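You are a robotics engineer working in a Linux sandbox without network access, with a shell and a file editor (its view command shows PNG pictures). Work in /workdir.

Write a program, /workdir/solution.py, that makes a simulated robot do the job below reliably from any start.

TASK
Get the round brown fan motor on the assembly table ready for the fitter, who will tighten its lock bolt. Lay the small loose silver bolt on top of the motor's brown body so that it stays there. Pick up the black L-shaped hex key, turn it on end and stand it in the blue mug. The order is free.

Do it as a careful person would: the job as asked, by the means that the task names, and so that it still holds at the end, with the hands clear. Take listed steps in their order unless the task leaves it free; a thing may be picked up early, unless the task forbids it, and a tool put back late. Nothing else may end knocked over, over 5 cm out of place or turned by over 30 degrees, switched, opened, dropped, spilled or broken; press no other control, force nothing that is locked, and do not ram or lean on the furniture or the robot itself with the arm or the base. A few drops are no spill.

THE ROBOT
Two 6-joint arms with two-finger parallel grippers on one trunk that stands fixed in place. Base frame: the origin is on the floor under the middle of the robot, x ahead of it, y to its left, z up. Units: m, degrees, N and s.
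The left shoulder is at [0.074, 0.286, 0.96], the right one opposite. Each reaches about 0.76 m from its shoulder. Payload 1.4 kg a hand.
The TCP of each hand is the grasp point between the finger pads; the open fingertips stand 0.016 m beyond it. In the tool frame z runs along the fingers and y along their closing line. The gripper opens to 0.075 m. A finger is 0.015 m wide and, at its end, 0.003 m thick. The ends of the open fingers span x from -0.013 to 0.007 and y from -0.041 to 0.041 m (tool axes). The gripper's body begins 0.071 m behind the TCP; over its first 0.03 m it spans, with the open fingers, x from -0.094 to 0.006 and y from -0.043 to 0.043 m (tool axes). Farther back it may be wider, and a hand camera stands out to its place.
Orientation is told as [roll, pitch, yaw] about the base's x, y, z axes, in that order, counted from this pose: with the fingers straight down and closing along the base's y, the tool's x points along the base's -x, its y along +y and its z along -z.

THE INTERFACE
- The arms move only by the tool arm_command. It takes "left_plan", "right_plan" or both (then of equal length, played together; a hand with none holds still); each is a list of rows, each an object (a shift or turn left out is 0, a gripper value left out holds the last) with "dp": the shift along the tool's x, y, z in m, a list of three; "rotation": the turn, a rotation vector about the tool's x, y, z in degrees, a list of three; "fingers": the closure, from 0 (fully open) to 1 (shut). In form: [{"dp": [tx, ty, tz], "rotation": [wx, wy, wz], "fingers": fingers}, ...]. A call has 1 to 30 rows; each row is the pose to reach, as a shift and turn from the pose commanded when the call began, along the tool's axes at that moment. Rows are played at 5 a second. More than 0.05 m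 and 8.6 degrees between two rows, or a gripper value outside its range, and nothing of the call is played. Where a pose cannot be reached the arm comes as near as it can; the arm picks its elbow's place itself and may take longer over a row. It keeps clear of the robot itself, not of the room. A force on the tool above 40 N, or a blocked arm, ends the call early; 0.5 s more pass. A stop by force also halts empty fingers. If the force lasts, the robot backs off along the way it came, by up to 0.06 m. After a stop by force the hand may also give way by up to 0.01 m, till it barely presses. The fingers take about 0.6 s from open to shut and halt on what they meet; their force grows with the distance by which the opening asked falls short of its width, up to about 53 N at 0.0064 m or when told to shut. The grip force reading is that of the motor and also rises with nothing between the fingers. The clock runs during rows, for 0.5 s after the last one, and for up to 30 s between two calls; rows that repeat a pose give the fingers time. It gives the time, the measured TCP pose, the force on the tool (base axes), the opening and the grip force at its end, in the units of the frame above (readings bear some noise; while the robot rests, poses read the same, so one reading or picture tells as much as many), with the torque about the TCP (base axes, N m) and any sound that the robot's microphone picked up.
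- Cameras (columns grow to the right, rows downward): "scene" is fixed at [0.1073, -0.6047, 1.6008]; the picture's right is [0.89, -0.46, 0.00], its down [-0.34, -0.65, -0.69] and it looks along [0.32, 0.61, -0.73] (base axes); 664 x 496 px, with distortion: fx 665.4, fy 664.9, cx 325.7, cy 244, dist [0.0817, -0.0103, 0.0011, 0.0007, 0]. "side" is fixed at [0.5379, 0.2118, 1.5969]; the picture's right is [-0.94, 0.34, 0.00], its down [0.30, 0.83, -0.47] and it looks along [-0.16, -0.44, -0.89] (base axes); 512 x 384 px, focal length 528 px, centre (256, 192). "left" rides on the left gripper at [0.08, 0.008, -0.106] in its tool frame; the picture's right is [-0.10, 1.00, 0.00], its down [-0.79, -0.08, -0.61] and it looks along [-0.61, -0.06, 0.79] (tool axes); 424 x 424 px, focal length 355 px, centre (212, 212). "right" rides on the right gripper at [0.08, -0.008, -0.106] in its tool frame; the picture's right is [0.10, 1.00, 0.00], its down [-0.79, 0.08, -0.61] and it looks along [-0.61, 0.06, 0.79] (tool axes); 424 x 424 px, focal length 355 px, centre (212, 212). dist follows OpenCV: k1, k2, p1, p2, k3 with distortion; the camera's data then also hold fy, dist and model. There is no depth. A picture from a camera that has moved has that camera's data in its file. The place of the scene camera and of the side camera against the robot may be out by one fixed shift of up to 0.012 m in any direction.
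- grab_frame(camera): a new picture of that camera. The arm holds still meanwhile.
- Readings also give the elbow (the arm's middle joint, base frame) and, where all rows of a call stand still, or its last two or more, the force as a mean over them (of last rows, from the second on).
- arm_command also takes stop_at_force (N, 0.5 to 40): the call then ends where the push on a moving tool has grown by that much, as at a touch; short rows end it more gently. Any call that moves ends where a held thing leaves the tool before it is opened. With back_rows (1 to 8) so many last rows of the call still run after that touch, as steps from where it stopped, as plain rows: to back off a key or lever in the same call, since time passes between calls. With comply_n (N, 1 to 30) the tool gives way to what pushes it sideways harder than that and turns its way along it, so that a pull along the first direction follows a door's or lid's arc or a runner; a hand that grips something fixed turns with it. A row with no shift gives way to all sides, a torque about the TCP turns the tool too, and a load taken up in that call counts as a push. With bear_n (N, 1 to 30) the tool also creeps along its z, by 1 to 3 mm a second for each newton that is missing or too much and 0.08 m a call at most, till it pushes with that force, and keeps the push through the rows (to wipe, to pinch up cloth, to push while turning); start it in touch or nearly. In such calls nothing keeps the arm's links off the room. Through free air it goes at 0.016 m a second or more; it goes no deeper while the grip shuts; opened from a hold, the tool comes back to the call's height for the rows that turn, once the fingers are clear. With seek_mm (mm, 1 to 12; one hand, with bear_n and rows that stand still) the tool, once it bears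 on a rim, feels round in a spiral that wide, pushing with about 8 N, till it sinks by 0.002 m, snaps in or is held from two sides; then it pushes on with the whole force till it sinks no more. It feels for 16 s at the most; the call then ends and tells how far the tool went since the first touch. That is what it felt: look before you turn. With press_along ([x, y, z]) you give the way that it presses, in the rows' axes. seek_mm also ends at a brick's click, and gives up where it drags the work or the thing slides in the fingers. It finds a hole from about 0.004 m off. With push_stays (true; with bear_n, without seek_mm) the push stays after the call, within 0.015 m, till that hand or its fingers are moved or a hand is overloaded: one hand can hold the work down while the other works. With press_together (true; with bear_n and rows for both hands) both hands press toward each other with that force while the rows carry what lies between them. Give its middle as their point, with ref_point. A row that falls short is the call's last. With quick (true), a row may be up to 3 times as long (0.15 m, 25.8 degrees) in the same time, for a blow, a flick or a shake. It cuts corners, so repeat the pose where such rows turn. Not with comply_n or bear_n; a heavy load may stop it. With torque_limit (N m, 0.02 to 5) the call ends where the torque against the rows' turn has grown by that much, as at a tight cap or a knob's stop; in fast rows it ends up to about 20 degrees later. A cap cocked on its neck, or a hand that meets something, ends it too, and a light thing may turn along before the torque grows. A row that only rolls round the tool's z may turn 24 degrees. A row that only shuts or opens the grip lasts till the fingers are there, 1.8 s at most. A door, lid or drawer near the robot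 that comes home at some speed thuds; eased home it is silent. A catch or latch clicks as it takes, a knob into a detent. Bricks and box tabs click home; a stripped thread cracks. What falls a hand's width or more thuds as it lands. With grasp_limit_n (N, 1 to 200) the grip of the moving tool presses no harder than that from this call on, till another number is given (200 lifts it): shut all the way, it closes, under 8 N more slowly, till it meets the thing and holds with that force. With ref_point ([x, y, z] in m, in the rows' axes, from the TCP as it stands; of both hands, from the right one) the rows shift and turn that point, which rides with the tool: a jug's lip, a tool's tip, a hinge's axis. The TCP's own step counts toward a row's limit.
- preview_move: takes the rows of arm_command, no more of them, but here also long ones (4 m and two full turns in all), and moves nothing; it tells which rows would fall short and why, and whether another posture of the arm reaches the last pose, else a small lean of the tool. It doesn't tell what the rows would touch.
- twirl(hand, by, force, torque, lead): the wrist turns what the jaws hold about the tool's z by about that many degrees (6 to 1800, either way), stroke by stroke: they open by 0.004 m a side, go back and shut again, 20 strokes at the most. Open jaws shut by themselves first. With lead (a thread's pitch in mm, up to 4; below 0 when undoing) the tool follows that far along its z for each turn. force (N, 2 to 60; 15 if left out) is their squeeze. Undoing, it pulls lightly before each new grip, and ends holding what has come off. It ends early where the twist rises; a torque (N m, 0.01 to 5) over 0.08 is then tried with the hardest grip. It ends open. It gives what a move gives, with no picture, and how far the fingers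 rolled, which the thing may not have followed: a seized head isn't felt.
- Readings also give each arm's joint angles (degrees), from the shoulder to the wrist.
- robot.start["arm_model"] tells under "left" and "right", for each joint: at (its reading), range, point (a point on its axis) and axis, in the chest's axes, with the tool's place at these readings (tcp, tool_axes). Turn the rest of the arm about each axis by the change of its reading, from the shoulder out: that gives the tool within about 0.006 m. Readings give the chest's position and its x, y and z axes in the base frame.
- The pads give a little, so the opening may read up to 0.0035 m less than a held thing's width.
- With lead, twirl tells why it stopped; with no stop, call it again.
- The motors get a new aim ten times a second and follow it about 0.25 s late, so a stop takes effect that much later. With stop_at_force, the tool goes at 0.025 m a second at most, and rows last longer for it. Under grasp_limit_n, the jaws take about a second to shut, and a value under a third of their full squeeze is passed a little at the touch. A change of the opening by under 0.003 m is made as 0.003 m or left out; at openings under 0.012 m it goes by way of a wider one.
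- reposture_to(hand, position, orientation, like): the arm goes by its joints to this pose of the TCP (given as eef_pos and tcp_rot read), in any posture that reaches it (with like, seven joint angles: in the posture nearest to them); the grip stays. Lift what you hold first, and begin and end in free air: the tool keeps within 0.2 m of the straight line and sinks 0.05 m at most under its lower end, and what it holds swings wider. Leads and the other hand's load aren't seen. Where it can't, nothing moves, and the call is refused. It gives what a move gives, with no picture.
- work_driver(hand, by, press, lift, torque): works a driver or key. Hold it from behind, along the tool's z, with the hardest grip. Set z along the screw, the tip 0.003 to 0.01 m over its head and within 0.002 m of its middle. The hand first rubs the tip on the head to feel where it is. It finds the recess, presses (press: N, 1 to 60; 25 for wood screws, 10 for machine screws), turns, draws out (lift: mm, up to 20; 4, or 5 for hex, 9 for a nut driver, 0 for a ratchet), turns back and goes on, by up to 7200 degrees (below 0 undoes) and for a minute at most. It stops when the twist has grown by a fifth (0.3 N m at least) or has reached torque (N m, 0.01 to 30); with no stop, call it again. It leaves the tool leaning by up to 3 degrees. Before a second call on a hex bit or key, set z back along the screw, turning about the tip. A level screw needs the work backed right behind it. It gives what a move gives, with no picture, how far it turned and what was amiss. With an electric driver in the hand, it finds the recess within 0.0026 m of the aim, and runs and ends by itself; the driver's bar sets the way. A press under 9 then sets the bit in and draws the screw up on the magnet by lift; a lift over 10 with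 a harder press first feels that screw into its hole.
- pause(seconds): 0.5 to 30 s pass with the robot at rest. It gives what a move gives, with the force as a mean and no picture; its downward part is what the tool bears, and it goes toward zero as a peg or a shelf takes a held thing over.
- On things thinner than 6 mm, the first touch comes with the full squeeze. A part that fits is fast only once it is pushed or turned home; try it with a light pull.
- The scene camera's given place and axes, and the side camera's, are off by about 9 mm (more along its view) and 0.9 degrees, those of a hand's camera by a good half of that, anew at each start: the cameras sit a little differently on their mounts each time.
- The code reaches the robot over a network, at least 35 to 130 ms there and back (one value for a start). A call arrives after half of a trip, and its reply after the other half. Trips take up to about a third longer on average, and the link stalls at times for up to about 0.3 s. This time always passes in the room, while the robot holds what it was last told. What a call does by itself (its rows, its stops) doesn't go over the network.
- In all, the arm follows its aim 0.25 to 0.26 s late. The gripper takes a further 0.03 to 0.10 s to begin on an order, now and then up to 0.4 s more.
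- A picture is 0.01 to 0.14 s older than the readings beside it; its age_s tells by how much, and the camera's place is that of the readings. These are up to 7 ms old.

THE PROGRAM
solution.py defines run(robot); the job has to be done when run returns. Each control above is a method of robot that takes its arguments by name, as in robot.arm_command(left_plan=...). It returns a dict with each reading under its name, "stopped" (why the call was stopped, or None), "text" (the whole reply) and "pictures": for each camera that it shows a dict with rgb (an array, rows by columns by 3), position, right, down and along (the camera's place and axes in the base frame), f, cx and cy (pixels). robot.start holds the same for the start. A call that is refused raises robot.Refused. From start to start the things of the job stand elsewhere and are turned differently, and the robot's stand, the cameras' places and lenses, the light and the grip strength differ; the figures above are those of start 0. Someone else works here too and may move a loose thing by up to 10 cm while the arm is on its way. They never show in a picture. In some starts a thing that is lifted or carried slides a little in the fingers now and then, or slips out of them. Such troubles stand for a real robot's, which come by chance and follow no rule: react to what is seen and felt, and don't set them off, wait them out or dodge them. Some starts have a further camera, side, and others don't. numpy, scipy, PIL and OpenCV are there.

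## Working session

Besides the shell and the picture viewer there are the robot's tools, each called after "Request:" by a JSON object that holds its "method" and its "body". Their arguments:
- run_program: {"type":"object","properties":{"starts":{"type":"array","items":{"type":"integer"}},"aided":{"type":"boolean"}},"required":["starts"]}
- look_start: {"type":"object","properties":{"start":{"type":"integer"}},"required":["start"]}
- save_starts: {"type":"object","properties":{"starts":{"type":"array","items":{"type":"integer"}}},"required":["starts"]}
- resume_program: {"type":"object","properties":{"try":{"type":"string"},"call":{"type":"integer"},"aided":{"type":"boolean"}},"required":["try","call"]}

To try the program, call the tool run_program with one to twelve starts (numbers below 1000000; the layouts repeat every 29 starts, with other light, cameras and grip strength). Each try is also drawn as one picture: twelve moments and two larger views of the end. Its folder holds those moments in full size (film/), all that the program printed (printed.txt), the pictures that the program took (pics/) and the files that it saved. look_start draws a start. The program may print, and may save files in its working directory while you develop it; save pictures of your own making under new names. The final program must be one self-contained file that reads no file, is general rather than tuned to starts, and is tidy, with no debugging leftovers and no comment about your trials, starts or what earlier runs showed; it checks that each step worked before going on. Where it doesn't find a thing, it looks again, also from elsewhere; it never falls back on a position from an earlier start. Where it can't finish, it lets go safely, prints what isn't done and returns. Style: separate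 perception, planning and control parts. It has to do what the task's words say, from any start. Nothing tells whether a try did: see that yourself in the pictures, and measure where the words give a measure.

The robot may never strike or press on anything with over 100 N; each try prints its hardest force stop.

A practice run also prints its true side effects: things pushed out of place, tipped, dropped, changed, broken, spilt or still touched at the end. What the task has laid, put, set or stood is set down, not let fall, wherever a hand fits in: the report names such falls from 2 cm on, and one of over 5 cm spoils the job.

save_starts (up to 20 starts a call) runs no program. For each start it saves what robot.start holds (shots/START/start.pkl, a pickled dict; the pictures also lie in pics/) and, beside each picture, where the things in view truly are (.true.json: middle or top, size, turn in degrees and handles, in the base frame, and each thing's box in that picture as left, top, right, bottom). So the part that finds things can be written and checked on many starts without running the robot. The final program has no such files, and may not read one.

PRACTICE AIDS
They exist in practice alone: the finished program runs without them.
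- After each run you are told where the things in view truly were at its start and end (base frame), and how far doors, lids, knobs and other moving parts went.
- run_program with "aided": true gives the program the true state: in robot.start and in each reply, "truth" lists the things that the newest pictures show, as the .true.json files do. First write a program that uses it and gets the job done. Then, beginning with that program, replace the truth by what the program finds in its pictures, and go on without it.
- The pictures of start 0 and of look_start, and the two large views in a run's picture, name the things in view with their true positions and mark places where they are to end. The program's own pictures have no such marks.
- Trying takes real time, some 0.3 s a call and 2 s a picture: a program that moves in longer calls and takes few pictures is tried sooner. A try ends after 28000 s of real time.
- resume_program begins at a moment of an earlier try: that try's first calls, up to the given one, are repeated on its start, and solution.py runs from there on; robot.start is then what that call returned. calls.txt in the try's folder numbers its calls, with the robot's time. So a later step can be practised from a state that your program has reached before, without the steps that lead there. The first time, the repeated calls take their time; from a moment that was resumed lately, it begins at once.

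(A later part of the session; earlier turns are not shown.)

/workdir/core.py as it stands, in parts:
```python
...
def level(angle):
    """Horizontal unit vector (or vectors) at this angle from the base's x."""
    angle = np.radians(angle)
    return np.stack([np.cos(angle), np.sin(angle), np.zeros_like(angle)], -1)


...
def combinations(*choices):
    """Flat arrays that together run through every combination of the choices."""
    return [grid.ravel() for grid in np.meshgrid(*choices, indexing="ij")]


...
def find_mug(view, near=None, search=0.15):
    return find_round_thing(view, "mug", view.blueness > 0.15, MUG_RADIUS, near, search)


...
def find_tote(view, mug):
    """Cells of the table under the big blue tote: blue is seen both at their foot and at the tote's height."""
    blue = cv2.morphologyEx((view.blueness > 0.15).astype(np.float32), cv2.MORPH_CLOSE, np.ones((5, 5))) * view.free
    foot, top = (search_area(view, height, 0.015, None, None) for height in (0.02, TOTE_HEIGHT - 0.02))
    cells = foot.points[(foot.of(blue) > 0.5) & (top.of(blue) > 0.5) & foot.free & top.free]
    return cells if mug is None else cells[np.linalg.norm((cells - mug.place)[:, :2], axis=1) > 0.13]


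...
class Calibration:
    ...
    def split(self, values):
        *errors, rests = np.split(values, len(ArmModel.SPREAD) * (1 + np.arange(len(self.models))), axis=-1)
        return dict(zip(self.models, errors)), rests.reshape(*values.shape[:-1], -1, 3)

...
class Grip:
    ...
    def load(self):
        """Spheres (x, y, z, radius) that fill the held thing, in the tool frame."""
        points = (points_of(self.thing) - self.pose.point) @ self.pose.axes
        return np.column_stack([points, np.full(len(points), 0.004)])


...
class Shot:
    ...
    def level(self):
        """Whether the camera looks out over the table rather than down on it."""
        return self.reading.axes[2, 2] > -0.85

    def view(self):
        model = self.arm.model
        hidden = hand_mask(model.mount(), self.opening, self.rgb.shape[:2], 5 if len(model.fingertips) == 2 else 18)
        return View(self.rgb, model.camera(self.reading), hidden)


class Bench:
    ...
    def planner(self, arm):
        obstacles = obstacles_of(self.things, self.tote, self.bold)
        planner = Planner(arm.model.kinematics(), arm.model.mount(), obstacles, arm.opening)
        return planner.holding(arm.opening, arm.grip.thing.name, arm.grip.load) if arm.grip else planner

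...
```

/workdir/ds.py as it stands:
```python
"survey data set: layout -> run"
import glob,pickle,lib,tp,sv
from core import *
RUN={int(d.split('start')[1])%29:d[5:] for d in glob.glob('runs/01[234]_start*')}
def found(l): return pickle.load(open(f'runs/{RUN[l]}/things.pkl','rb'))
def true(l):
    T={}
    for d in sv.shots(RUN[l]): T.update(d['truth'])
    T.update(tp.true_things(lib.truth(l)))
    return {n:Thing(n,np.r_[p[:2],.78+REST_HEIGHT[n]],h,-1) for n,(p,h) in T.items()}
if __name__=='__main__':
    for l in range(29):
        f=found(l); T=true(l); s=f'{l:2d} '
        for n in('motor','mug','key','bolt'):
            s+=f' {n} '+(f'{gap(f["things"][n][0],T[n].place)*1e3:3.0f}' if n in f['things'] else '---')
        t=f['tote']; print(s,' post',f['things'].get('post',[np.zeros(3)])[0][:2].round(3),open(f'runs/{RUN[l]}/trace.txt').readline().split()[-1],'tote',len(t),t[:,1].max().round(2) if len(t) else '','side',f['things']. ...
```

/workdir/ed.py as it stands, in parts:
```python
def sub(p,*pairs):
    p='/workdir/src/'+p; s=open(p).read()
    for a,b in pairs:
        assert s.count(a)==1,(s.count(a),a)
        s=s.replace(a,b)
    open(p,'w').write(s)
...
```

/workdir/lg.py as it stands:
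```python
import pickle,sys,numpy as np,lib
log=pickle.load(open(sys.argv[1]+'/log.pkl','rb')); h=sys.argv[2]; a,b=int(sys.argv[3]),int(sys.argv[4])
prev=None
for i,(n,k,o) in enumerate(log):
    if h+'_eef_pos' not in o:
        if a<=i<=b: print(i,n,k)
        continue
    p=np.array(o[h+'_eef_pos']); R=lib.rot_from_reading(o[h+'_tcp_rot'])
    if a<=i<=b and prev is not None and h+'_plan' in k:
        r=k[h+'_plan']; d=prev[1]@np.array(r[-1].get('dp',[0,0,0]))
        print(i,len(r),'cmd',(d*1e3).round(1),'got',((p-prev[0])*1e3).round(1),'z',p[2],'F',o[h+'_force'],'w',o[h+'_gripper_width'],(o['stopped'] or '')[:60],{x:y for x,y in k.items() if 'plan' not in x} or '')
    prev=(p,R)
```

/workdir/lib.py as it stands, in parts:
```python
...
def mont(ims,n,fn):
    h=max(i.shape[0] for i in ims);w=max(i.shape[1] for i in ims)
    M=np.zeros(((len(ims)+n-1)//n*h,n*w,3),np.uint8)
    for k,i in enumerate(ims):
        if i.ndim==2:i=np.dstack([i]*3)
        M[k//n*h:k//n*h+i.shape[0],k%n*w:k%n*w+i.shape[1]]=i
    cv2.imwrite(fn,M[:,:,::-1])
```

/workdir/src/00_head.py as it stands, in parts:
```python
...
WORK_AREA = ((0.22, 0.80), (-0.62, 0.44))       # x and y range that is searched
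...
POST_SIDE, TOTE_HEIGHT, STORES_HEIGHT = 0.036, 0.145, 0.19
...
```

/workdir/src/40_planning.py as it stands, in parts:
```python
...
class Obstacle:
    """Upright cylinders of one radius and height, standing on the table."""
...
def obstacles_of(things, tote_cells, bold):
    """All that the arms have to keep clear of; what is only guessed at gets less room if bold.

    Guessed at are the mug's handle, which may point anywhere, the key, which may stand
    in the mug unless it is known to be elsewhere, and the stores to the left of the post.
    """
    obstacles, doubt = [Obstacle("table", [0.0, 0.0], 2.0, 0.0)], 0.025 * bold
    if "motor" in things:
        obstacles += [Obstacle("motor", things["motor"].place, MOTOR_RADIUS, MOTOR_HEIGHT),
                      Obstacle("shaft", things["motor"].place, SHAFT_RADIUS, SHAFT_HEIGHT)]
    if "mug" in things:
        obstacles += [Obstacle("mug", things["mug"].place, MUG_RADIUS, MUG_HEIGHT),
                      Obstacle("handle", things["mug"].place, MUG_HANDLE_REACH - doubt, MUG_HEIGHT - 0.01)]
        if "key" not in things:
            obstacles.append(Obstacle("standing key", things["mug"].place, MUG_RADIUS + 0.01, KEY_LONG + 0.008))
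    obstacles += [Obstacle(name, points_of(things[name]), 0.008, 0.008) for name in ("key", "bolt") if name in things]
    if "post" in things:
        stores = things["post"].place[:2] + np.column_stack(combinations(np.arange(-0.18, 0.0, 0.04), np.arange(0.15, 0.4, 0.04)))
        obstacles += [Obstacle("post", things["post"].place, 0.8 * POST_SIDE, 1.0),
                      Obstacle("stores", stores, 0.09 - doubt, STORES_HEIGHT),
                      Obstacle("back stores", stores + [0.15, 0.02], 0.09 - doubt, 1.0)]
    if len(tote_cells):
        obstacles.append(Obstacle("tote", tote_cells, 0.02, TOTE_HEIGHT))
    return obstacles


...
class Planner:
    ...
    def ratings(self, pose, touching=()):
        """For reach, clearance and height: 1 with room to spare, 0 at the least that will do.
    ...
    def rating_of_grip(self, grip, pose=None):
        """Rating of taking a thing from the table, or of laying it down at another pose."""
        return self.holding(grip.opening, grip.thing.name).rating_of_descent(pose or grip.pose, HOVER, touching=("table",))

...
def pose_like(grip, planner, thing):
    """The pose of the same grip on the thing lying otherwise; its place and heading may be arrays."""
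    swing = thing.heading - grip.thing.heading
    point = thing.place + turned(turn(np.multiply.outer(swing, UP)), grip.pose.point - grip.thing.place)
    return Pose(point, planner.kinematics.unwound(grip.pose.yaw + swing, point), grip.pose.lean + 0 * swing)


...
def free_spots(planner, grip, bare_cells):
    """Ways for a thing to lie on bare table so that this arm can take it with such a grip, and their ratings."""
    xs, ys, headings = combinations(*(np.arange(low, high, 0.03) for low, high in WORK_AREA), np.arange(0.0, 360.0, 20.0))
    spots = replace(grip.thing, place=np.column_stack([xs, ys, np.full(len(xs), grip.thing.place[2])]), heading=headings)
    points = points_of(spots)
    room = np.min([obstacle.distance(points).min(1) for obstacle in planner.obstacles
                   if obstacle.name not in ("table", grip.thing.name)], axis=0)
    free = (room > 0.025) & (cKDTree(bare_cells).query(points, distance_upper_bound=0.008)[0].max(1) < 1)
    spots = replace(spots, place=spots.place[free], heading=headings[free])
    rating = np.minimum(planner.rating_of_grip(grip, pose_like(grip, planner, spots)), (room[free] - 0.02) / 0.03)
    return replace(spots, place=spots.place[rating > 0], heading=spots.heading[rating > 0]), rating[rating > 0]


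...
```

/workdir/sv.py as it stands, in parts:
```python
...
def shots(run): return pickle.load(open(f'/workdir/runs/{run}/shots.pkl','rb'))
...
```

View /workdir/runs/021_start266/film.png

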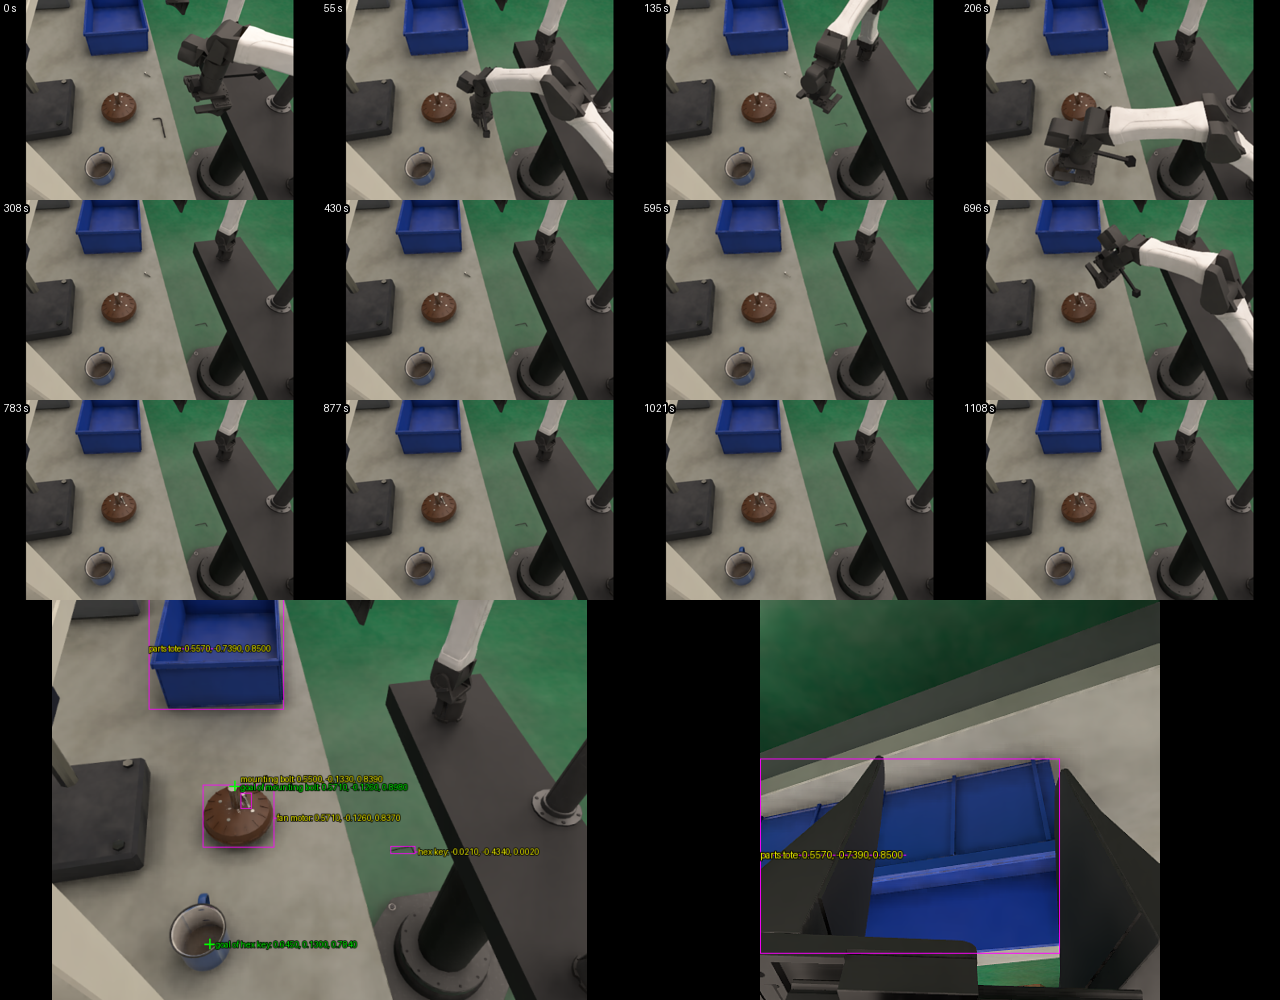

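```bash
cd /workdir && python3 lg.py runs/021_start266 left 34 36; python3 lg.py runs/021_start266 left 60 66; python3 - <<'EOF'
import pickle,numpy as np
log=pickle.load(open('runs/021_start266/log.pkl','rb')); last={}
for i,(n,k,o) in enumerate(log):
    for t in o.get('truth') or []:
        if 'centre' in t and t['name'] in('parts tote','hex key'):
            c=np.array(t['centre'])
            if t['name'] not in last or np.linalg.norm(c-last[t['name']][1])>.002: print(i,t['name'],c,t['yaw'],t.get('size'),'since',last.get(t['name'],[0])[0])
            last[t['name']]=i,c
for i in (62,63,64): print(log[i][2]['left_eef_pos'],log[i][2]['left_tcp_rot'],log[i][2]['time'],log[i][2]['text'][-300:] if i==63 else '')
F=[(np.linalg.norm(o['right_force']),i) for i,(n,k,o) in enumerate(log) if 'right_force' in o]; print(sorted(F)[-6:])
EOF
grep -E "glance right|post" runs/021_start266/trace.txt | awk '{print}' | grep -E " -0\.(4[5-9]|[5-9])[0-9]* 0\.[0-9]+ y" | cut -c1-120 | head -20; sed -n 2,8p runs/021_start266/trace.txt
```

```text
34 2 cmd [0. 0. 0.] got [-0.8  0.2  0.1] z 0.7963 F [2.8, -2.6, 4.8] w 0.0046  
35 4 cmd [-0.2  0.2 59.8] got [-3.9  3.3 38.4] z 0.8347 F [-0.4, 0.2, -1.7] w 0.0 stopped in row 4 (left hand): the held thing left the tool;  
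36 2 cmd [0. 0. 0.] got [-0.1  0.1 -0.4] z 0.8343 F [-0.3, -0.1, 0.5] w 0.015  
60 grab_frame {'camera': 'left'}
61 2 cmd [0. 0. 0.] got [-1.7  0.2  0. ] z 0.7962 F [2.4, -1.9, 5.2] w 0.0046  
62 5 cmd [-0.3  0.3 59.8] got [-3.5  3.8 37.4] z 0.8336 F [-0.1, -0.1, -2.4] w 0.0046  
63 2 cmd [ 3.2 -3.5 22.4] got [ 4.6 -3.4 22.6] z 0.8562 F [0.1, 0.3, 0.4] w 0.0 stopped in row 2 (left hand): the held thing left the tool;  
64 2 cmd [0. 0. 0.] got [0.1 0.1 0.1] z 0.8563 F [0.4, 0.5, 0.0] w 0.015  
65 1 cmd [0. 0. 8.] got [-1.9  2.1  2.3] z 0.8586 F [-5.2, 3.7, -1.9] w 0.015  
66 5 cmd [-0.2  0.2 42.4] got [-0.3  0.  37.4] z 0.896 F [-5.3, 4.8, -3.1] w 0.015  
0 hex key [ 0.421 -0.016  0.782] -90.0 [0.095, 0.036, 0.005] since 0
0 parts tote [ 0.537 -0.731  0.85 ] -91.0 [0.472, 0.312, 0.14] since 0
35 hex key [ 0.415 -0.008  0.782] -89.0 [0.095, 0.036, 0.005] since 34
61 hex key [ 0.413 -0.008  0.783] -89.0 [0.095, 0.036, 0.005] since 60
62 hex key [ 0.41  -0.003  0.819] -89.0 [0.095, 0.036, 0.005] since 61
63 hex key [ 0.035 -0.316  0.058] 36.0 [0.095, 0.036, 0.005] since 62
64 hex key [-0.021 -0.434  0.002] -176.0 [0.095, 0.036, 0.005] since 63
174 parts tote [ 0.554 -0.739  0.85 ] -95.0 [0.472, 0.312, 0.14] since 173
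[0.399, -0.0062, 0.8336] [-1.9, -7.1, -90.6] 104.2 
[0.4036, -0.0096, 0.8562] [-0.5, -8.5, -90.6] 105.7 077, -0.3211, 1.2241]
left joints allow a turn about the tool's z of: [70.0, -170.0]
chest position: [-0.0, -0.0, 0.9603]
chest axes: [[1.0, 0.0, 0.0], [0.0, 1.0, 0.0], [0.0, 0.0, 1.0]]
heard: thud
stopped in row 2 (left hand): the held thing left the tool; the commanded pose is now the measured one
[0.4037, -0.0095, 0.8563] [-0.5, -8.5, -90.6] 106.9 
[(np.float64(14.323058332632735), 200), (np.float64(14.7763324272297), 319), (np.float64(14.866068747318506), 307), (np.float64(15.425628026112907), 204), (np.float64(16.135984630632244), 14), (np.float64(16.82676439485619), 331)]
173 glance right key None (0.331 -0.450 0.911 y-30 l10) mis47 n6 t2
175 glance right key None (0.421 -0.451 0.918 y-23 l12) mis47 n6 t2
300 glance right key None (0.330 -0.452 0.911 y-30 l9) mis54 n12 t2
302 glance right key None (0.422 -0.450 0.907 y-23 l19) mis54 n12 t2
13 survey 
     motor [ 0.568 -0.129  0.777] h0 s0.87 err[-3. -3. -3.] 
     mug [0.649 0.126 0.779] h0 s0.99 err[ 3. -5. -1.] 
     key [ 0.402 -0.063  0.783] h90 s1.00 err[-4. -2.  1.] 
     bolt [ 0.419 -0.317  0.784] h127 s1.00 err[-4.  0.  0.] 
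     post [0.656 0.316 0.78 ] h0 s1.46 tote 113 -0.4849999999999999
15 glance right mug [0.645 0.128 0.78 ] h0 s0.93 err[-1. -3. -0.] (0.554 0.055 0.916 y35 l44) mis36 n3 t2
```

```bash
cd /workdir && cat > slips.py <<'EOF'
"all slip-outs: height, and how far the thing went"
import pickle,glob,numpy as np,sys
from multiprocessing import Pool
def one(d):
    try: log=pickle.load(open(d+'/log.pkl','rb'))
    except Exception: return []
    out=[]
    def T(i,step):
        while 0<=i<len(log):
            r={t['name']:t for t in log[i][2].get('truth') or [] if 'centre' in t}
            yield i,r; i+=step
    for i,(n,k,o) in enumerate(log):
        if 'left the tool' in (o.get('stopped') or ''):
            h='left' if 'left_plan' in k else 'right'; p=np.array(o[h+'_eef_pos'])
            j=max(j for j in range(i) if h+'_gripper_width' in log[j][2]); w=log[j][2][h+'_gripper_width']; name='hex key' if w<.006 else 'mounting bolt'
            c=max(j for j in range(i) if (log[j][1].get(h+'_plan') or [{}])[0].get('fingers')==1.0)
            b=next((r[name] for _,r in T(i-1,-1) if name in r),None); a=next((r[name] for _,r in T(i+1,1) if name in r),None)
            if a and b:
                pb=np.array(log[j][2][h+'_eef_pos']); start=np.array(b['centre'])+p-pb
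                out.append(f"{d[5:]} {i} {name[:3]} w{w} F{log[j][2][h+'_finger_force']} dt{o['time']-log[c][2]['time']:.1f} calls{i-c} tcp {p.round(2)} rot{np.round(o[h+'_tcp_rot'])} h{(start[2]-.78)*1e3:.0f} went {((np.array(a['centre'])-start)[:2]*1e3).round()} z{a['centre'][2]}")
    return out
if __name__=='__main__':
    with Pool(2) as p:
        for r in p.map(one,sorted(glob.glob('runs/0*'))):
            for l in r: print(l)
EOF
python3 slips.py
```

```text
010_start26 30 hex w0.0044 F51.1 dt2.4 calls1 tcp [0.49 0.11 0.84] rot[  0.   6. -89.] h42 went [-2. -3.] z0.782
016_start174 32 hex w0.0043 F52.7 dt3.4 calls2 tcp [ 0.45 -0.05  0.94] rot[ -4. -16.   3.] h137 went [ 92. 115.] z0.782
016_start179 33 hex w0.0043 F59.4 dt4.9 calls3 tcp [0.5  0.04 0.89] rot[  2. -35.  53.] h95 went [-115.   58.] z0.782
016_start179 67 hex w0.0048 F58.7 dt2.1 calls1 tcp [0.42 0.07 0.84] rot[ -2.   7. -72.] h42 went [-15.  -4.] z0.782
017_start185 32 hex w0.0043 F60.3 dt3.2 calls2 tcp [ 0.39 -0.03  0.88] rot[  3.  -4. -27.] h80 went [29. 21.] z0.782
017_start191 65 hex w0.0043 F49.7 dt1.9 calls1 tcp [0.42 0.04 0.83] rot[   0.    6. -100.] h41 went [-1. -6.] z0.782
020_start234 35 hex w0.0047 F51.8 dt4.0 calls3 tcp [0.47 0.19 0.92] rot[ -0. -28. -17.] h126 went [-7. 16.] z0.782
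020_start234 65 hex w0.0044 F51.7 dt1.3 calls1 tcp [0.4  0.24 0.84] rot[ -2.  -7. -38.] h49 went [-6.  2.] z0.782
021_start266 35 hex w0.0046 F58.9 dt1.5 calls1 tcp [ 0.41 -0.02  0.83] rot[ -2.  -7. -91.] h41 went [-2.  5.] z0.782
021_start266 63 hex w0.0046 F59.1 dt3.2 calls2 tcp [ 0.4  -0.01  0.86] rot[ -0.  -8. -91.] h62 went [-436. -428.] z0.002
021_start274 70 hex w0.0048 F58.1 dt1.4 calls1 tcp [0.35 0.18 0.84] rot[  -4.    8. -139.] h52 went [-1. -3.] z0.782
```

```bash
cd /workdir && cat > tt.py <<'EOF'
"tote cells against the truth"
import pickle,glob,sys,sv,lib
from core import *
from multiprocessing import Pool
def one(d):
    run=d[5:]; log=pickle.load(open(d+'/log.pkl','rb'))
    T=[t for n,k,o in log[:20] for t in o.get('truth') or [] if t['name']=='parts tote' and 'centre' in t]
    S=[s for s in sv.shots(run) if s['name']=='survey' and s['hand']=='right']
    V=[sv.view(s) for s in S]; C=np.concatenate([find_tote(v,find_mug(v)) for v in V])
    if not T: return int(run.split('start')[1])%29,run,'no truth',len(C)
    t=T[0]; c=np.array(t['centre']); y=t['yaw']; s=t['size']
    K=np.array([c+a*s[0]/2*level(y)+b*s[1]/2*level(y+90) for a in(-1,1) for b in(-1,1)])
    return int(run.split('start')[1])%29,run,'true x',K[:,0].min().round(3),K[:,0].max().round(3),'ymax',K[:,1].max().round(3),y,'| cells',len(C),*(([C[:,0].min().round(3),C[:,0].max().round(3),C[:,1].max().round(3)]) if len(C) else ())
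if __name__=='__main__':
    with Pool(2) as p: R=p.map(one,sorted(glob.glob('runs/01[679]_*')+glob.glob('runs/02*')))
    seen=set()
    for r in sorted(R):
        if r[0] not in seen: print(*r)
        seen.add(r[0])
EOF
OMP_NUM_THREADS=1 python3 tt.py
```

```text
0 016_start174 no truth 0
1 016_start175 true x 0.277 0.597 ymax -0.581 -91.0 | cells 0
2 016_start176 true x 0.327 0.647 ymax -0.457 -91.0 | cells 147 0.445 0.67 -0.455
3 016_start177 true x 0.372 0.692 ymax -0.511 -91.0 | cells 119 0.52 0.745 -0.5
4 016_start178 no truth 3
5 016_start179 true x 0.377 0.697 ymax -0.492 -91.0 | cells 97 0.49 0.685 -0.485
6 017_start180 true x 0.377 0.697 ymax -0.372 -91.0 | cells 382 0.415 0.805 -0.38
7 017_start181 true x 0.377 0.697 ymax -0.474 -91.0 | cells 169 0.37 0.685 -0.455
8 017_start182 no truth 5
9 017_start183 no truth 0
10 017_start184 no truth 3
11 017_start185 true x 0.327 0.647 ymax -0.552 -91.0 | cells 10 0.34 0.37 -0.53
12 017_start186 no truth 0
13 017_start187 true x 0.394 0.714 ymax -0.461 -91.0 | cells 244 0.43 0.805 -0.455
14 017_start188 true x 0.387 0.707 ymax -0.461 -91.0 | cells 197 0.445 0.745 -0.455
15 017_start189 true x 0.277 0.597 ymax -0.601 -91.0 | cells 4 0.4 0.595 -0.605
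16 017_start190 no truth 197
17 017_start191 no truth 252
20 016_start165 true x 0.327 0.647 ymax -0.469 -91.0 | cells 115 0.52 0.73 -0.485
21 019_start195 true x 0.219 0.539 ymax -0.411 -91.0 | cells 133 0.265 0.55 -0.41
22 016_start167 no truth 250
24 019_start198 true x 0.357 0.677 ymax -0.461 -91.0 | cells 213 0.43 0.805 -0.47
25 019_start228 no truth 144
28 019_start231 no truth 36
```

```bash
cd /workdir && cat > carry.py <<'EOF'
"how near the table's edge loads are carried"
import pickle,glob,numpy as np,sys,lib
from multiprocessing import Pool
PT=pickle.load(open('post.pkl','rb'))
def one(d):
    log=pickle.load(open(d+'/log.pkl','rb')); l=int(d.split('start')[1])%29; edge=max(PT[l][0][0],.553)-.29; out=[]; cur=None
    for i,(n,k,o) in enumerate(log):
        for h in('left','right'):
            r=k.get(h+'_plan')
            if not r: continue
            p=np.array(o[h+'_eef_pos'])
            if r[0].get('fingers')==1.0: cur=[o[h+'_gripper_width'],p[0]-edge,9,0]
            elif 'fingers' in r[0] and cur: out.append(f"{'k' if cur[0]<.006 else 'b'}{cur[1]*100:.0f}>{cur[2]*100:.0f}/z{cur[3]*100:.0f}"); cur=None
            elif cur: cur[2]=min(cur[2],p[0]-edge); cur[3]=max(cur[3],p[2]-.78)
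    return l,d[5:],*out
if __name__=='__main__':
    with Pool(2) as p: R=p.map(one,sorted(sum((glob.glob(f'runs/{a}_*') for a in sys.argv[1:]),[])))
    seen=set()
    for r in sorted(R):
        if r[0] not in seen: print(*r)
        seen.add(r[0])
EOF
python3 carry.py 016 017 019 020 021; OMP_NUM_THREADS=1 python3 - <<'EOF'
import sv
from core import *
for run in('016_start178','017_start182','017_start184','017_start185','017_start189','019_start231'):
    V=[sv.view(s) for s in sv.shots(run) if s['name']=='survey' and s['hand']=='right']; C=np.concatenate([find_tote(v,find_mug(v)) for v in V]); print(run,C[:,:2].min(0).round(2),C[:,:2].max(0).round(2))
EOF
```

```text
0 016_start174 k13>13/z16 k19>12/z19 b18>9/z12
1 016_start175 k10>9/z24 b8>7/z14
2 016_start176 k8>8/z20 b7>3/z14
3 016_start177 k7>4/z8 k2>2/z20 b11>7/z13
4 016_start178 k6>5/z22 b11>10/z13
5 016_start179 k4>4/z11 k6>6/z6 k4>4/z21 b5>5/z12
6 017_start180 k3>3/z22 b22>11/z16
7 017_start181 k5>5/z22 b3>2/z14
8 017_start182 k12>11/z19 b3>3/z14
9 017_start183 k-0>-0/z23 b6>5/z13
10 017_start184 k5>5/z23 b5>4/z14
11 017_start185 k6>6/z10 k11>10/z22 b15>15/z14
12 017_start186 k6>5/z22 b3>3/z13
13 017_start187 k13>11/z8 k7>6/z20 b26>25/z15
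14 017_start188 k4>3/z8 k14>14/z21 b12>12/z13
15 017_start189 k12>8/z23 b18>17/z14
16 017_start190 k14>900/z0 k14>12/z8 k9>9/z22 b22>22/z14
17 017_start191 k12>12/z8 k10>10/z5 k10>9/z23 b15>14/z14
20 016_start165 k8>8/z22 b13>13/z14
21 019_start195 k8>7/z11 k22>9/z22 b12>5/z14
22 016_start167 k9>9/z21 b20>19/z15
24 019_start198 k4>3/z9 k12>12/z24 b2>2/z16
25 019_start228 k18>12/z9 k13>13/z21 b2>2/z14
28 019_start231 k11>6/z23 b13>13/z15
016_start178 [ 0.35 -0.62] [ 0.37 -0.6 ]
017_start182 [ 0.35 -0.62] [ 0.38 -0.6 ]
017_start184 [ 0.68 -0.62] [ 0.7 -0.6]
017_start185 [ 0.34 -0.62] [ 0.37 -0.53]
017_start189 [ 0.4  -0.62] [ 0.59 -0.6 ]
019_start231 [ 0.5  -0.62] [ 0.67 -0.57]
```

```bash
cd /workdir && cat > e.py <<'EOF'
from ed import *
sub('40_planning.py',('''    Guessed at are the mug's handle, which may point anywhere, the key, which may stand
    in the mug unless it is known to be elsewhere, and the stores to the left of the post.
''','''    Guessed at are the mug's handle, which may point anywhere, the key, which may stand in the mug unless
    it is known to be elsewhere, the stores to the left of the post, and the ends of the tote.
'''),
('''        obstacles.append(Obstacle("tote", tote_cells, 0.02, TOTE_HEIGHT))
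''','''        unseen = 0.05 if bold else 0.2
        xs = np.arange(tote_cells[:, 0].min() - unseen, tote_cells[:, 0].max() + unseen, 0.015)
        obstacles.append(Obstacle("tote", np.column_stack(combinations(xs, np.unique(tote_cells[:, 1]))), 0.025, TOTE_HEIGHT))
'''),
('''    """Ways for a thing to lie on bare table so that this arm can take it with such a grip, and their ratings."""
''','''    """Ways for a thing to lie on bare table so that this arm can take it with such a grip, and their ratings.

    Spots well in from the table's edge are the better ones.
    """
'''),
('''    rating = np.minimum(planner.rating_of_grip(grip, pose_like(grip, planner, spots)), (room[free] - 0.02) / 0.03)
''','''    from_edge = points[free, :, 0].min(1) - bare_cells[:, 0].min(initial=WORK_AREA[0][1])
    rating = np.minimum.reduce([planner.rating_of_grip(grip, pose_like(grip, planner, spots)),
                                (room[free] - 0.02) / 0.03, 0.6 + from_edge / 0.12])
'''))
EOF
python3 e.py; python3 build.py dev; export OMP_NUM_THREADS=1; python3 cov2.py | cut -c1-130 | grep -E "SHIFT|NONE|B|ideal"; time python3 cov3.py 0 240 | cut -c1-220; ./tr.sh 021 "SETBACK|MISS|None" | grep -v "glance.*key None" | head -60
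```

```text
 3 bolt NONE ideal 1.00 | key l  0.14  -4>68 SHIFT l w0.74 l20 d0.02 t52 then 0.95 (2s)
13 bolt r  0.81  25>30 | key  SHIFT l w0.84 l20 d0.01 t34 then 0.29 (3s)
14 bolt Br  0.34   0>40 | key  SHIFT l w0.90 l10 d0.04 t-85 then 0.94 (3s)
16 bolt r  0.69  20>45 | key l -0.31   8>74 SHIFT l w0.97 l10 d0.01 t17 then 0.85 (2s)
17 bolt r  0.94  10>35 | key l  0.05   8>74 SHIFT l w0.97 l10 d0.01 t-65 then 0.92 (2s)
18 bolt r  1.00  10>30 | key l  0.06   4>70 SHIFT l w0.91 l10 d0.24 t101 then 0.95 (1s)
21 bolt r  1.00  10>30 | key  SHIFT l w0.13 l10 d0.30 t3 then 0.79 (1s)
22 bolt r  0.84  20>30 | key l  0.10  -4>74 ideal 0.49 (1s)
25 bolt r  0.94  10>35 | key  SHIFT r w0.60 l40 d0.05 t2 then 0.89 (2s)
3 3 mug bolt NONE ideal 1.00 {'bolt': ([0.42, -0.3], 108), 'motor': ([0.43, -0.17], 0), 'key': ([0.39, 0.17], -95), 'mug': ([0.54, 0.11], -25), 'post': ([0.6, 0.22], 0)}
32 3 mug bolt NONE ideal 1.00 {'bolt': ([0.42, -0.3], 15), 'motor': ([0.43, -0.17], 0), 'key': ([0.39, 0.17], -66), 'mug': ([0.54, 0.02], -25), 'post': ([0.6, 0.22], 0)}
119 3 mug bolt NONE ideal 1.00 {'bolt': ([0.42, -0.3], 23), 'motor': ([0.43, -0.17], 0), 'key': ([0.39, 0.17], -171), 'mug': ([0.42, 0.04], -25), 'post': ([0.6, 0.22], 0)}
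148 3 mug bolt NONE ideal 1.00 {'bolt': ([0.42, -0.3], -82), 'motor': ([0.43, -0.17], 0), 'key': ([0.39, 0.17], -6), 'mug': ([0.54, 0.06], -25), 'post': ([0.6, 0.22], 0)}
177 3 mug bolt NONE ideal 1.00 {'bolt': ([0.42, -0.3], -139), 'motor': ([0.43, -0.17], 0), 'key': ([0.39, 0.17], -8), 'mug': ([0.45, -0.0], -25), 'post': ([0.6, 0.22], 0)}
206 3 motor bolt NONE ideal 1.00 {'bolt': ([0.42, -0.3], 179), 'motor': ([0.48, -0.21], 0), 'key': ([0.39, 0.17], -40), 'mug': ([0.47, 0.06], -25), 'post': ([0.6, 0.22], 0)}
235 3 motor bolt NONE ideal 1.00 {'bolt': ([0.42, -0.3], -156), 'motor': ([0.47, -0.2], 0), 'key': ([0.39, 0.17], -155), 'mug': ([0.47, 0.06], -25), 'post': ([0.6, 0.22], 0)}
[('bolt Bdirect', 7), ('bolt Bshift', 3), ('bolt NONE', 7), ('bolt direct', 214), ('bolt shift', 9), ('key Bdirect', 1), ('key Bshift', 1), ('key direct', 186), ('key shift', 52)]
== 021_start237
== 021_start238
== 021_start262
35 SETBACK the left hand closed to 0.0000 m
== 021_start266
35 SETBACK the left arm was stopped: stopped in row 4 (left hand): the held thing left the tool; the commanded pose is now the measured one
63 SETBACK the left arm was stopped: stopped in row 2 (left hand): the held thing left the tool; the commanded pose is now the measured one
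174 MISS right (0.442 -0.454 0.910 y-22 l15) (0.421 -0.451 0.918 y-23 l12)
176 MISS right (0.322 -0.180 0.915 y24 l10) (0.339 -0.183 0.900 y25 l13)
205 SETBACK the key was not found
223 SETBACK no way to take the key to the mug
332 SETBACK the key was not found
362 SETBACK no way to take the key to the mug
410 SETBACK the key was not found
504 SETBACK the key was not found
547 MISS left (0.361 -0.240 0.894 y-61 l50) (0.366 -0.239 0.920 y-60 l52)
550 SETBACK the key was not found
610 MISS left (0.319 -0.233 0.877 y-63 l35) (0.315 -0.228 0.855 y-64 l33)
614 MISS left (0.303 -0.326 0.845 y-68 l55) (0.308 -0.329 0.866 y-68 l57)
615 SETBACK the key was not found
670 SETBACK the key was not found
738 SETBACK the key was not found
782 SETBACK the key was not found
800 SETBACK no way to take the key to the mug
== 021_start267
== 021_start271
== 021_start274
70 SETBACK the left arm was stopped: stopped in row 4 (left hand): the held thing left the tool; the commanded pose is now the measured one
== 021_start277
35 SETBACK the key is no longer where it was
35 confirm key None shift None
== 021_start282
== 021_start285
28 SETBACK the key is no longer where it was
28 confirm key None shift None
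real	1m37.476s
user	3m6.924s
sys	0m1.389s
```

```bash
cd /workdir && OMP_NUM_THREADS=1 python3 - <<'EOF'
import pickle,numpy as np,glob,sv
from core import *
PT=pickle.load(open('post.pkl','rb'))
def rows(C): 
    y,n=np.unique(C[:,1].round(3),return_counts=True); return [(float(a),int(b)) for a,b in zip(y,n)][-5:]
for l in (3,14): print(l,rows(PT[l][1]), PT[l][1][PT[l][1][:,1]>-.4][:,:2].round(2).tolist())
for d in sorted(glob.glob('runs/01[679]_*')+glob.glob('runs/02*')):
    V=[sv.view(s) for s in sv.shots(d[5:]) if s['name']=='survey' and s['hand']=='right']; C=np.concatenate([find_tote(v,find_mug(v)) for v in V])
    y=np.unique(C[:,1].round(3))
    if len(y) and (y.max()>-.4 or np.diff(y).max(initial=0)>.02): print(d,rows(C))
EOF
```

```text
3 [(-0.395, 14), (-0.38, 12), (-0.365, 11), (-0.35, 8), (-0.335, 3)] [[0.61, -0.39], [0.62, -0.39], [0.64, -0.39], [0.64, -0.38], [0.65, -0.39], [0.65, -0.38], [0.65, -0.36], [0.67, -0.39], [0.67, -0.38], [0.67, -0.36], [0.68, -0.39], [0.68, -0.38], [0.68, -0.36], [0.68, -0.35], [0.7, -0.39], [0.7, -0.38], [0.7, -0.36], [0.7, -0.35], [0.7, -0.33], [0.71, -0.39], [0.71, -0.38], [0.71, -0.36], [0.71, -0.35], [0.71, -0.33], [0.73, -0.39], [0.73, -0.38], [0.73, -0.36], [0.73, -0.35], [0.73, -0.33], [0.74, -0.39], [0.74, -0.38], [0.74, -0.36], [0.74, -0.35], [0.76, -0.39], [0.76, -0.38], [0.76, -0.36], [0.76, -0.35], [0.77, -0.39], [0.77, -0.38], [0.77, -0.36], [0.77, -0.35], [0.79, -0.39], [0.79, -0.38], [0.79, -0.36], [0.79, -0.35], [0.8, -0.39], [0.8, -0.38], [0.8, -0.36]]
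14 [(-0.26, 11), (-0.245, 8), (-0.23, 7), (-0.215, 5), (-0.2, 2)] [[0.53, -0.32], [0.53, -0.3], [0.55, -0.33], [0.55, -0.32], [0.55, -0.3], [0.55, -0.29], [0.55, -0.27], [0.56, -0.33], [0.56, -0.32], [0.56, -0.3], [0.56, -0.29], [0.56, -0.27], [0.56, -0.26], [0.58, -0.33], [0.58, -0.32], [0.58, -0.3], [0.58, -0.29], [0.58, -0.27], [0.58, -0.26], [0.58, -0.24], [0.58, -0.23], [0.59, -0.33], [0.59, -0.32], [0.59, -0.3], [0.59, -0.29], [0.59, -0.27], [0.59, -0.26], [0.59, -0.24], [0.59, -0.23], [0.59, -0.21], [0.61, -0.33], [0.61, -0.32], [0.61, -0.3], [0.61, -0.29], [0.61, -0.27], [0.61, -0.26], [0.61, -0.24], [0.61, -0.23], [0.61, -0.21], [0.61, -0.2], [0.62, -0.33], [0.62, -0.32], [0.62, -0.3], [0.62, -0.29], [0.62, -0.27], [0.62, -0.26], [0.62, -0.24], [0.62, -0.23], [0.62, -0.21], [0.62, -0.2], [0.64, -0.33], [0.64, -0.32], [0.64, -0.3], [0.64, -0.29], [0.64, -0.27], [0.64, -0.26], [0.64, -0.24], [0.64, -0.23], [0.64, -0.21], [0.65, -0.35], [0.65, -0.33], [0.65, -0.32], [0.65, -0.3], [0.65, -0.29], [0.65, -0.27], [0.65, -0.26], [0.65, -0.24], [0.65, -0.23], [0.65, -0.21], [0.67, -0.35], [0.67, -0.33], [0.67, -0.32], [0.67, -0.3], [0.67, -0.29], [0.67, -0.27], [0.67, -0.26], [0.67, -0.24], [0.67, -0.23], [0.68, -0.35], [0.68, -0.33], [0.68, -0.32], [0.68, -0.3], [0.68, -0.29], [0.68, -0.27], [0.68, -0.26], [0.68, -0.24], [0.7, -0.35], [0.7, -0.33], [0.7, -0.32], [0.7, -0.3], [0.7, -0.29], [0.7, -0.27], [0.7, -0.26], [0.71, -0.35], [0.71, -0.33], [0.71, -0.32], [0.71, -0.3], [0.71, -0.29], [0.71, -0.27], [0.71, -0.26], [0.73, -0.35], [0.73, -0.33], [0.73, -0.32], [0.73, -0.3], [0.73, -0.29], [0.73, -0.27], [0.74, -0.35], [0.74, -0.33], [0.74, -0.32], [0.74, -0.3], [0.74, -0.29], [0.76, -0.36], [0.76, -0.35], [0.76, -0.33], [0.76, -0.32], [0.76, -0.3], [0.76, -0.29], [0.77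, -0.36], [0.77, -0.35], [0.77, -0.33], [0.77, -0.32], [0.77, -0.3], [0.79, -0.36], [0.79, -0.35], [0.79, -0.33], [0.79, -0.32], [0.79, -0.3], [0.8, -0.36], [0.8, -0.35], [0.8, -0.33], [0.8, -0.32]]
runs/017_start180 [(-0.44, 27), (-0.425, 25), (-0.41, 22), (-0.395, 20), (-0.38, 15)]
runs/020_start233 [(-0.62, 1), (-0.59, 1), (-0.575, 1), (-0.56, 2)]
runs/020_start238 [(-0.425, 27), (-0.41, 25), (-0.395, 23), (-0.38, 17), (-0.365, 4)]
runs/021_start238 [(-0.455, 27), (-0.44, 27), (-0.425, 25), (-0.41, 23), (-0.395, 20)]
runs/021_start267 [(-0.425, 24), (-0.41, 21), (-0.395, 19), (-0.38, 14), (-0.365, 2)]
```

```bash
cd /workdir && cat replay.py; ls -d runs/01[2-4]_start1{19,30}; OMP_NUM_THREADS=1 python3 - <<'EOF'
import glob,sv,lib,cv2
from core import *
ims=[]
for d in glob.glob('runs/01[2-4]_start119')+glob.glob('runs/01[2-4]_start130'):
    for s in sv.shots(d[5:]):
        if s['name']=='survey' and s['hand']=='right':
            v=sv.view(s); C=find_tote(v,find_mug(v)); im=s['rgb'].copy(); print(d,len(C),C[:,1].max(initial=-1))
            ims.append(im); b=im.copy(); b[v.blueness>.15]=(255,255,0); ims.append(b)
lib.mont(ims,4,'/workdir/view/a.png')
EOF
```

```text
"offline replay of the survey; post.pkl = post/tote with the calibration pinned to the truth"
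from ds import *
import core,types,sys
from multiprocessing import Pool
def bench_of(l):
    st=pickle.load(open(f'runs/{RUN[l]}/log.pkl','rb'))[0][2]
    b=Bench(types.SimpleNamespace(start=st)); S=sv.shots(RUN[l]); b.travel=lambda *a:None; b.park=lambda *a:None
    for h,arm in b.arms.items():
        it=iter([d for d in S if d['hand']==h])
        def pic(arm=arm,it=it): d=next(it); return d['rgb'],arm.kinematics.posture(*d['read'])
        arm.picture=pic
    return b
def go(l):
    b=bench_of(l); b.survey(); T=true(l); est={n:t.place for n,t in b.things.items()}; ps=b.things.get('post')
    c=b.calibration; res=c.residuals
    def pinned(values):
        _,r=c.split(values)
        return np.concatenate([res(values)]+[(r[:,i,:2]-T[n].place[:2])/.0005 for n,i in c.last_rest.items()],1)
    mis=c.misfit; c.residuals=pinned; c.fit(); c.fit(); b.map_furniture(); P=b.things['post'].place
    e=lambda n,t:(np.round((est[n]-t)[:2]*1e3).astype(int) if n in est else None)
    print(l,'mis',round(mis),round(c.misfit),'n',len(c.rests),len(c.sightings),*[f'{n} {e(n,T[n].place)}' for n in('motor','mug','key','bolt')],'post',e('post',P),f'{ps.score if ps else 0:.2f}>{b.things["post"].score:.2f}',P[:2].round(3),'mug-post',round(gap(P,T['mug'].place),3),flush=True)
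    return P,b.tote
if __name__=='__main__':
    with Pool(2) as p: R=p.map(go,range(29),1)
    pickle.dump(R,open('post.pkl','wb'))
runs/012_start119
runs/013_start130
runs/012_start119 136 -0.4849999999999999
runs/012_start119 0 -1.0
runs/013_start130 194 -0.43999999999999984
runs/013_start130 0 -1.0
```

View /workdir/view/a.png

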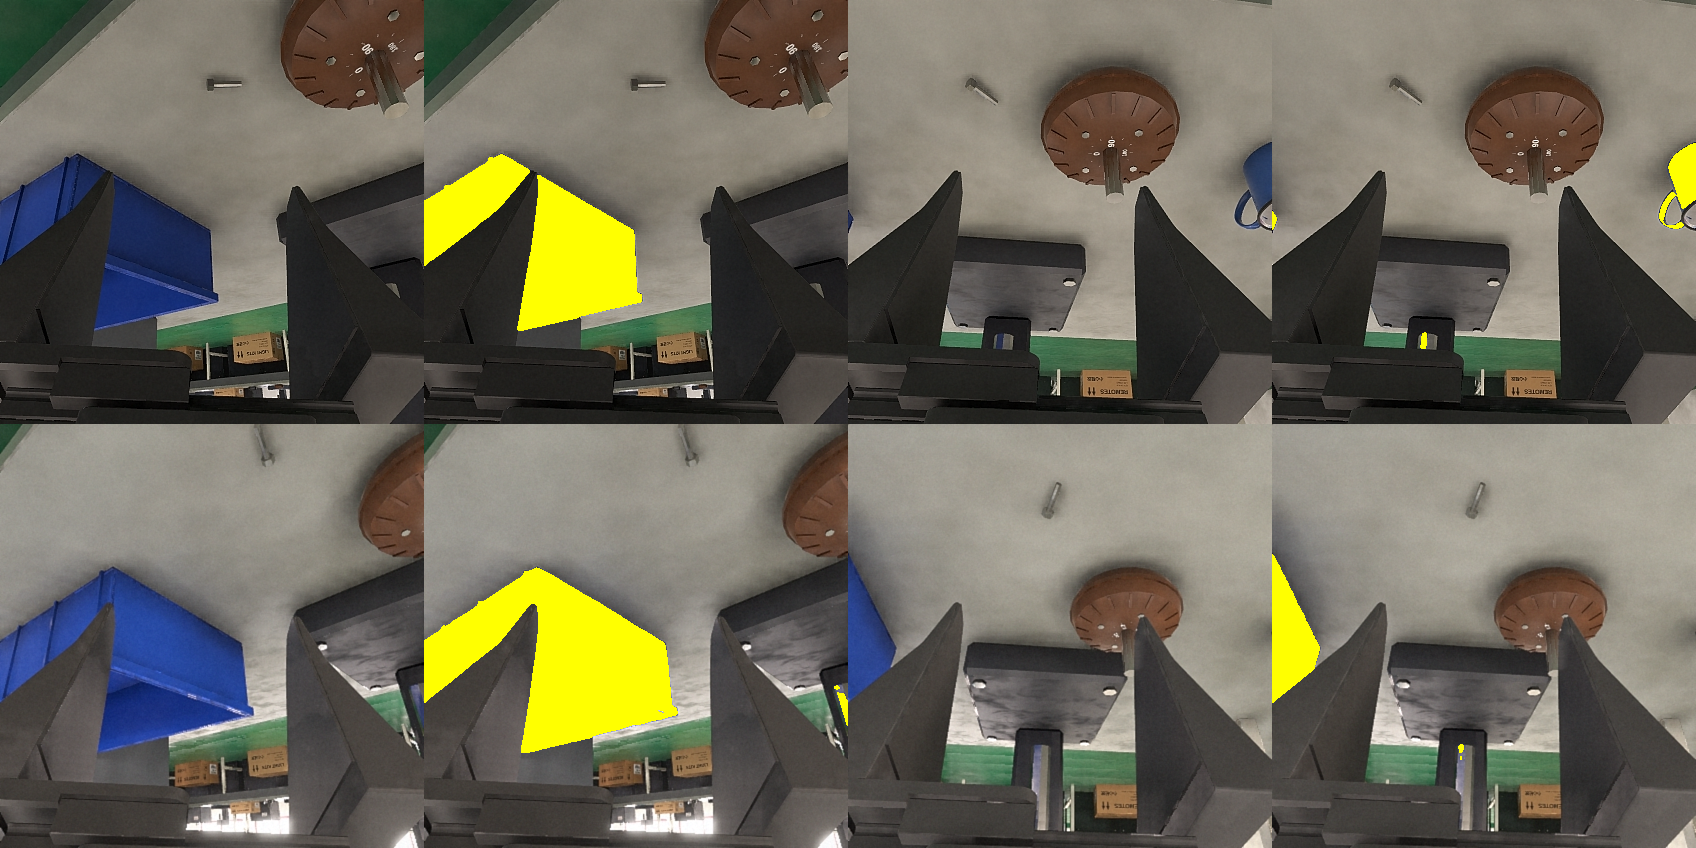

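```bash
cd /workdir; export OMP_NUM_THREADS=1; python3 - <<'EOF'
import glob,sv,pickle
from core import *
PT=pickle.load(open('post.pkl','rb'))
for l,run in((3,'012_start119'),(14,'013_start130')):
    V=[sv.view(s) for s in sv.shots(run) if s['name']=='survey' and s['hand']=='right']
    PT[l]=PT[l][0],np.concatenate([find_tote(v,find_mug(v)) for v in V])
pickle.dump(PT,open('post.pkl','wb'))
EOF
python3 cov2.py 3 14; sed -n 8,32p runs/021_start262/trace.txt | cut -c1-150 | sed 's/  */ /g'; python3 lg.py runs/021_start262 left 26 37; python3 sv.py 4 1 'key(2[0-9]|3[0-9]|4[0-5])$' 021_start262
```

```text
 3 bolt r  0.79  -5>30 | key l  0.14  -4>68 SHIFT l w0.74 l20 d0.02 t52 then 0.95 (2s)
14 bolt r  1.00  10>30 | key  SHIFT l w0.90 l10 d0.04 t-85 then 0.94 (2s)
19 glance left mug [ 0.579 -0.011 0.782] h0 s0.90 err[10. 1. 2.] (0.505 0.027 0.955 y-32 l20) mis22 n3 t2
21 glance left key [ 0.367 -0.006 0.783] h96 s1.00 err[-0. -4. 1.] (0.329 0.077 0.914 y-40 l9) mis25 n3 t2
21 post [0.552 0.268 0.78 ] h0 s1.70
23 glance left key [ 0.366 -0.004 0.783] h96 s1.00 err[-2. -2. 1.] (0.361 0.042 0.863 y-84 l1) mis28 n3 t2
26 lower (0.364 0.010 0.796 y-84 l-8) miss [ 1.1 -1.9 38.9]
27 confirm key [ 0.369 -0.004 0.783] h96 s1.00 err[ 3. -54. 1.] shift [3.1 0.3 0. ]
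31 lower (0.367 0.011 0.796 y-84 l-8) miss [-0.3 0.6 6.7]
33 feel True miss [ 0.9 -0.8 1. ] F [ 2.4 -2. 4.6] w 0.0262
34 confirm key [ 0.369 -0.004 0.783] h96 s1.00 err[ 4. -54. 1.] shift [0.9 0.1 0. ]
34 along 1.1 key
35 SETBACK the left hand closed to 0.0000 m
43 glance left mug [ 0.568 -0.012 0.782] h0 s0.94 err[-1. -0. 2.] (0.503 0.034 0.951 y-32 l25) mis41 n3 t2
45 glance left key [0.365 0.046 0.783] h95 s1.00 err[-1. -4. 1.] (0.329 0.072 0.918 y-41 l11) mis41 n4 t2
45 post [0.556 0.268 0.78 ] h0 s1.73
47 glance left key [0.366 0.048 0.783] h95 s1.00 err[-0. -2. 1.] (0.358 0.096 0.864 y-84 l1) mis42 n4 t2
50 lower (0.364 0.062 0.796 y-85 l-8) miss [ 1.1 0.2 37.9]
51 confirm key [0.364 0.048 0.783] h95 s1.00 err[-1. -3. 1.] shift [-1.2 -0.1 0. ]
55 lower (0.363 0.062 0.796 y-85 l-8) miss [-1.7 0.5 7. ]
57 feel True miss [-0.3 -1.1 -0.3] F [ 0. -0.2 4.9] w 0.0259
58 confirm key [0.365 0.048 0.783] h95 s1.00 err[-1. -3. 1.] shift [0.1 0. 0. ]
58 along 1.0 key
59 closed left key 0.0048 rev 1 worth 0.7 (0.363 0.061 0.796 y-85 l-8)
63 glance left mug [ 0.569 -0.013 0.782] h0 s0.87 err[-0. -2. 2.] (0.507 0.030 0.944 y-33 l35) mis46 n4 t2
66 lower (0.567 -0.012 0.869 y-33 l70) miss [-0.7 1.4 90. ]
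69 feel False miss [-1.3 0.8 46.1] F [ 0.9 -1.1 1.7] w 0.0048
26 3 cmd [  0.4   0.5 -24.6] got [  1.5  -1.5 -20.6] z 0.8348 F [0.5, -0.3, 1.4] w 0.0262  
27 grab_frame {'camera': 'left'}
28 1 cmd [ 2.1  2.4 -4. ] got [ 0.2  4.2 -6.5] z 0.8283 F [-6.3, 7.1, 0.9] w 0.0262  
29 1 cmd [  1.8  -1.8 -10.5] got [ 4.1 -1.5 -9. ] z 0.8193 F [-2.4, 3.4, 0.9] w 0.0262  
30 1 cmd [ -2.3  -0.3 -10.5] got [ -0.6  -0.9 -10. ] z 0.8093 F [-2.9, 1.6, 1.9] w 0.0262  
31 1 cmd [-1.7  0.6 -5.5] got [-2.   1.2 -6.9] z 0.8024 F [-3.8, 4.6, 2.0] w 0.0262  
32 5 cmd [0. 0. 0.] got [ 1.2 -1.  -5.2] z 0.7972 F [-0.6, 0.5, 3.6] w 0.0262  {'bear_n': 2, 'press_along': [-0.050592940076713326, -0.06271010730157696, 0.9967486126685201]}
33 5 cmd [0. 0. 0.] got [ 0.  -0.4 -0.2] z 0.797 F [2.4, -2.0, 4.6] w 0.0262  {'bear_n': 2, 'press_along': [-0.043619387365336, -0.06621082233191332, 0.9968517823889391]}
34 grab_frame {'camera': 'left'}
35 2 cmd [0. 0. 0.] got [-0.3  0.2  0. ] z 0.797 F [-0.2, -1.0, 4.5] w 0.0  
36 2 cmd [0. 0. 0.] got [ 3.8 -0.3  0.4] z 0.7974 F [-0.8, -0.3, 4.8] w 0.0149  
37 1 cmd [ 0. -0.  8.] got [-3.3  2.6  0.3] z 0.7977 F [-3.8, 6.2, 0.1] w 0.015  
```

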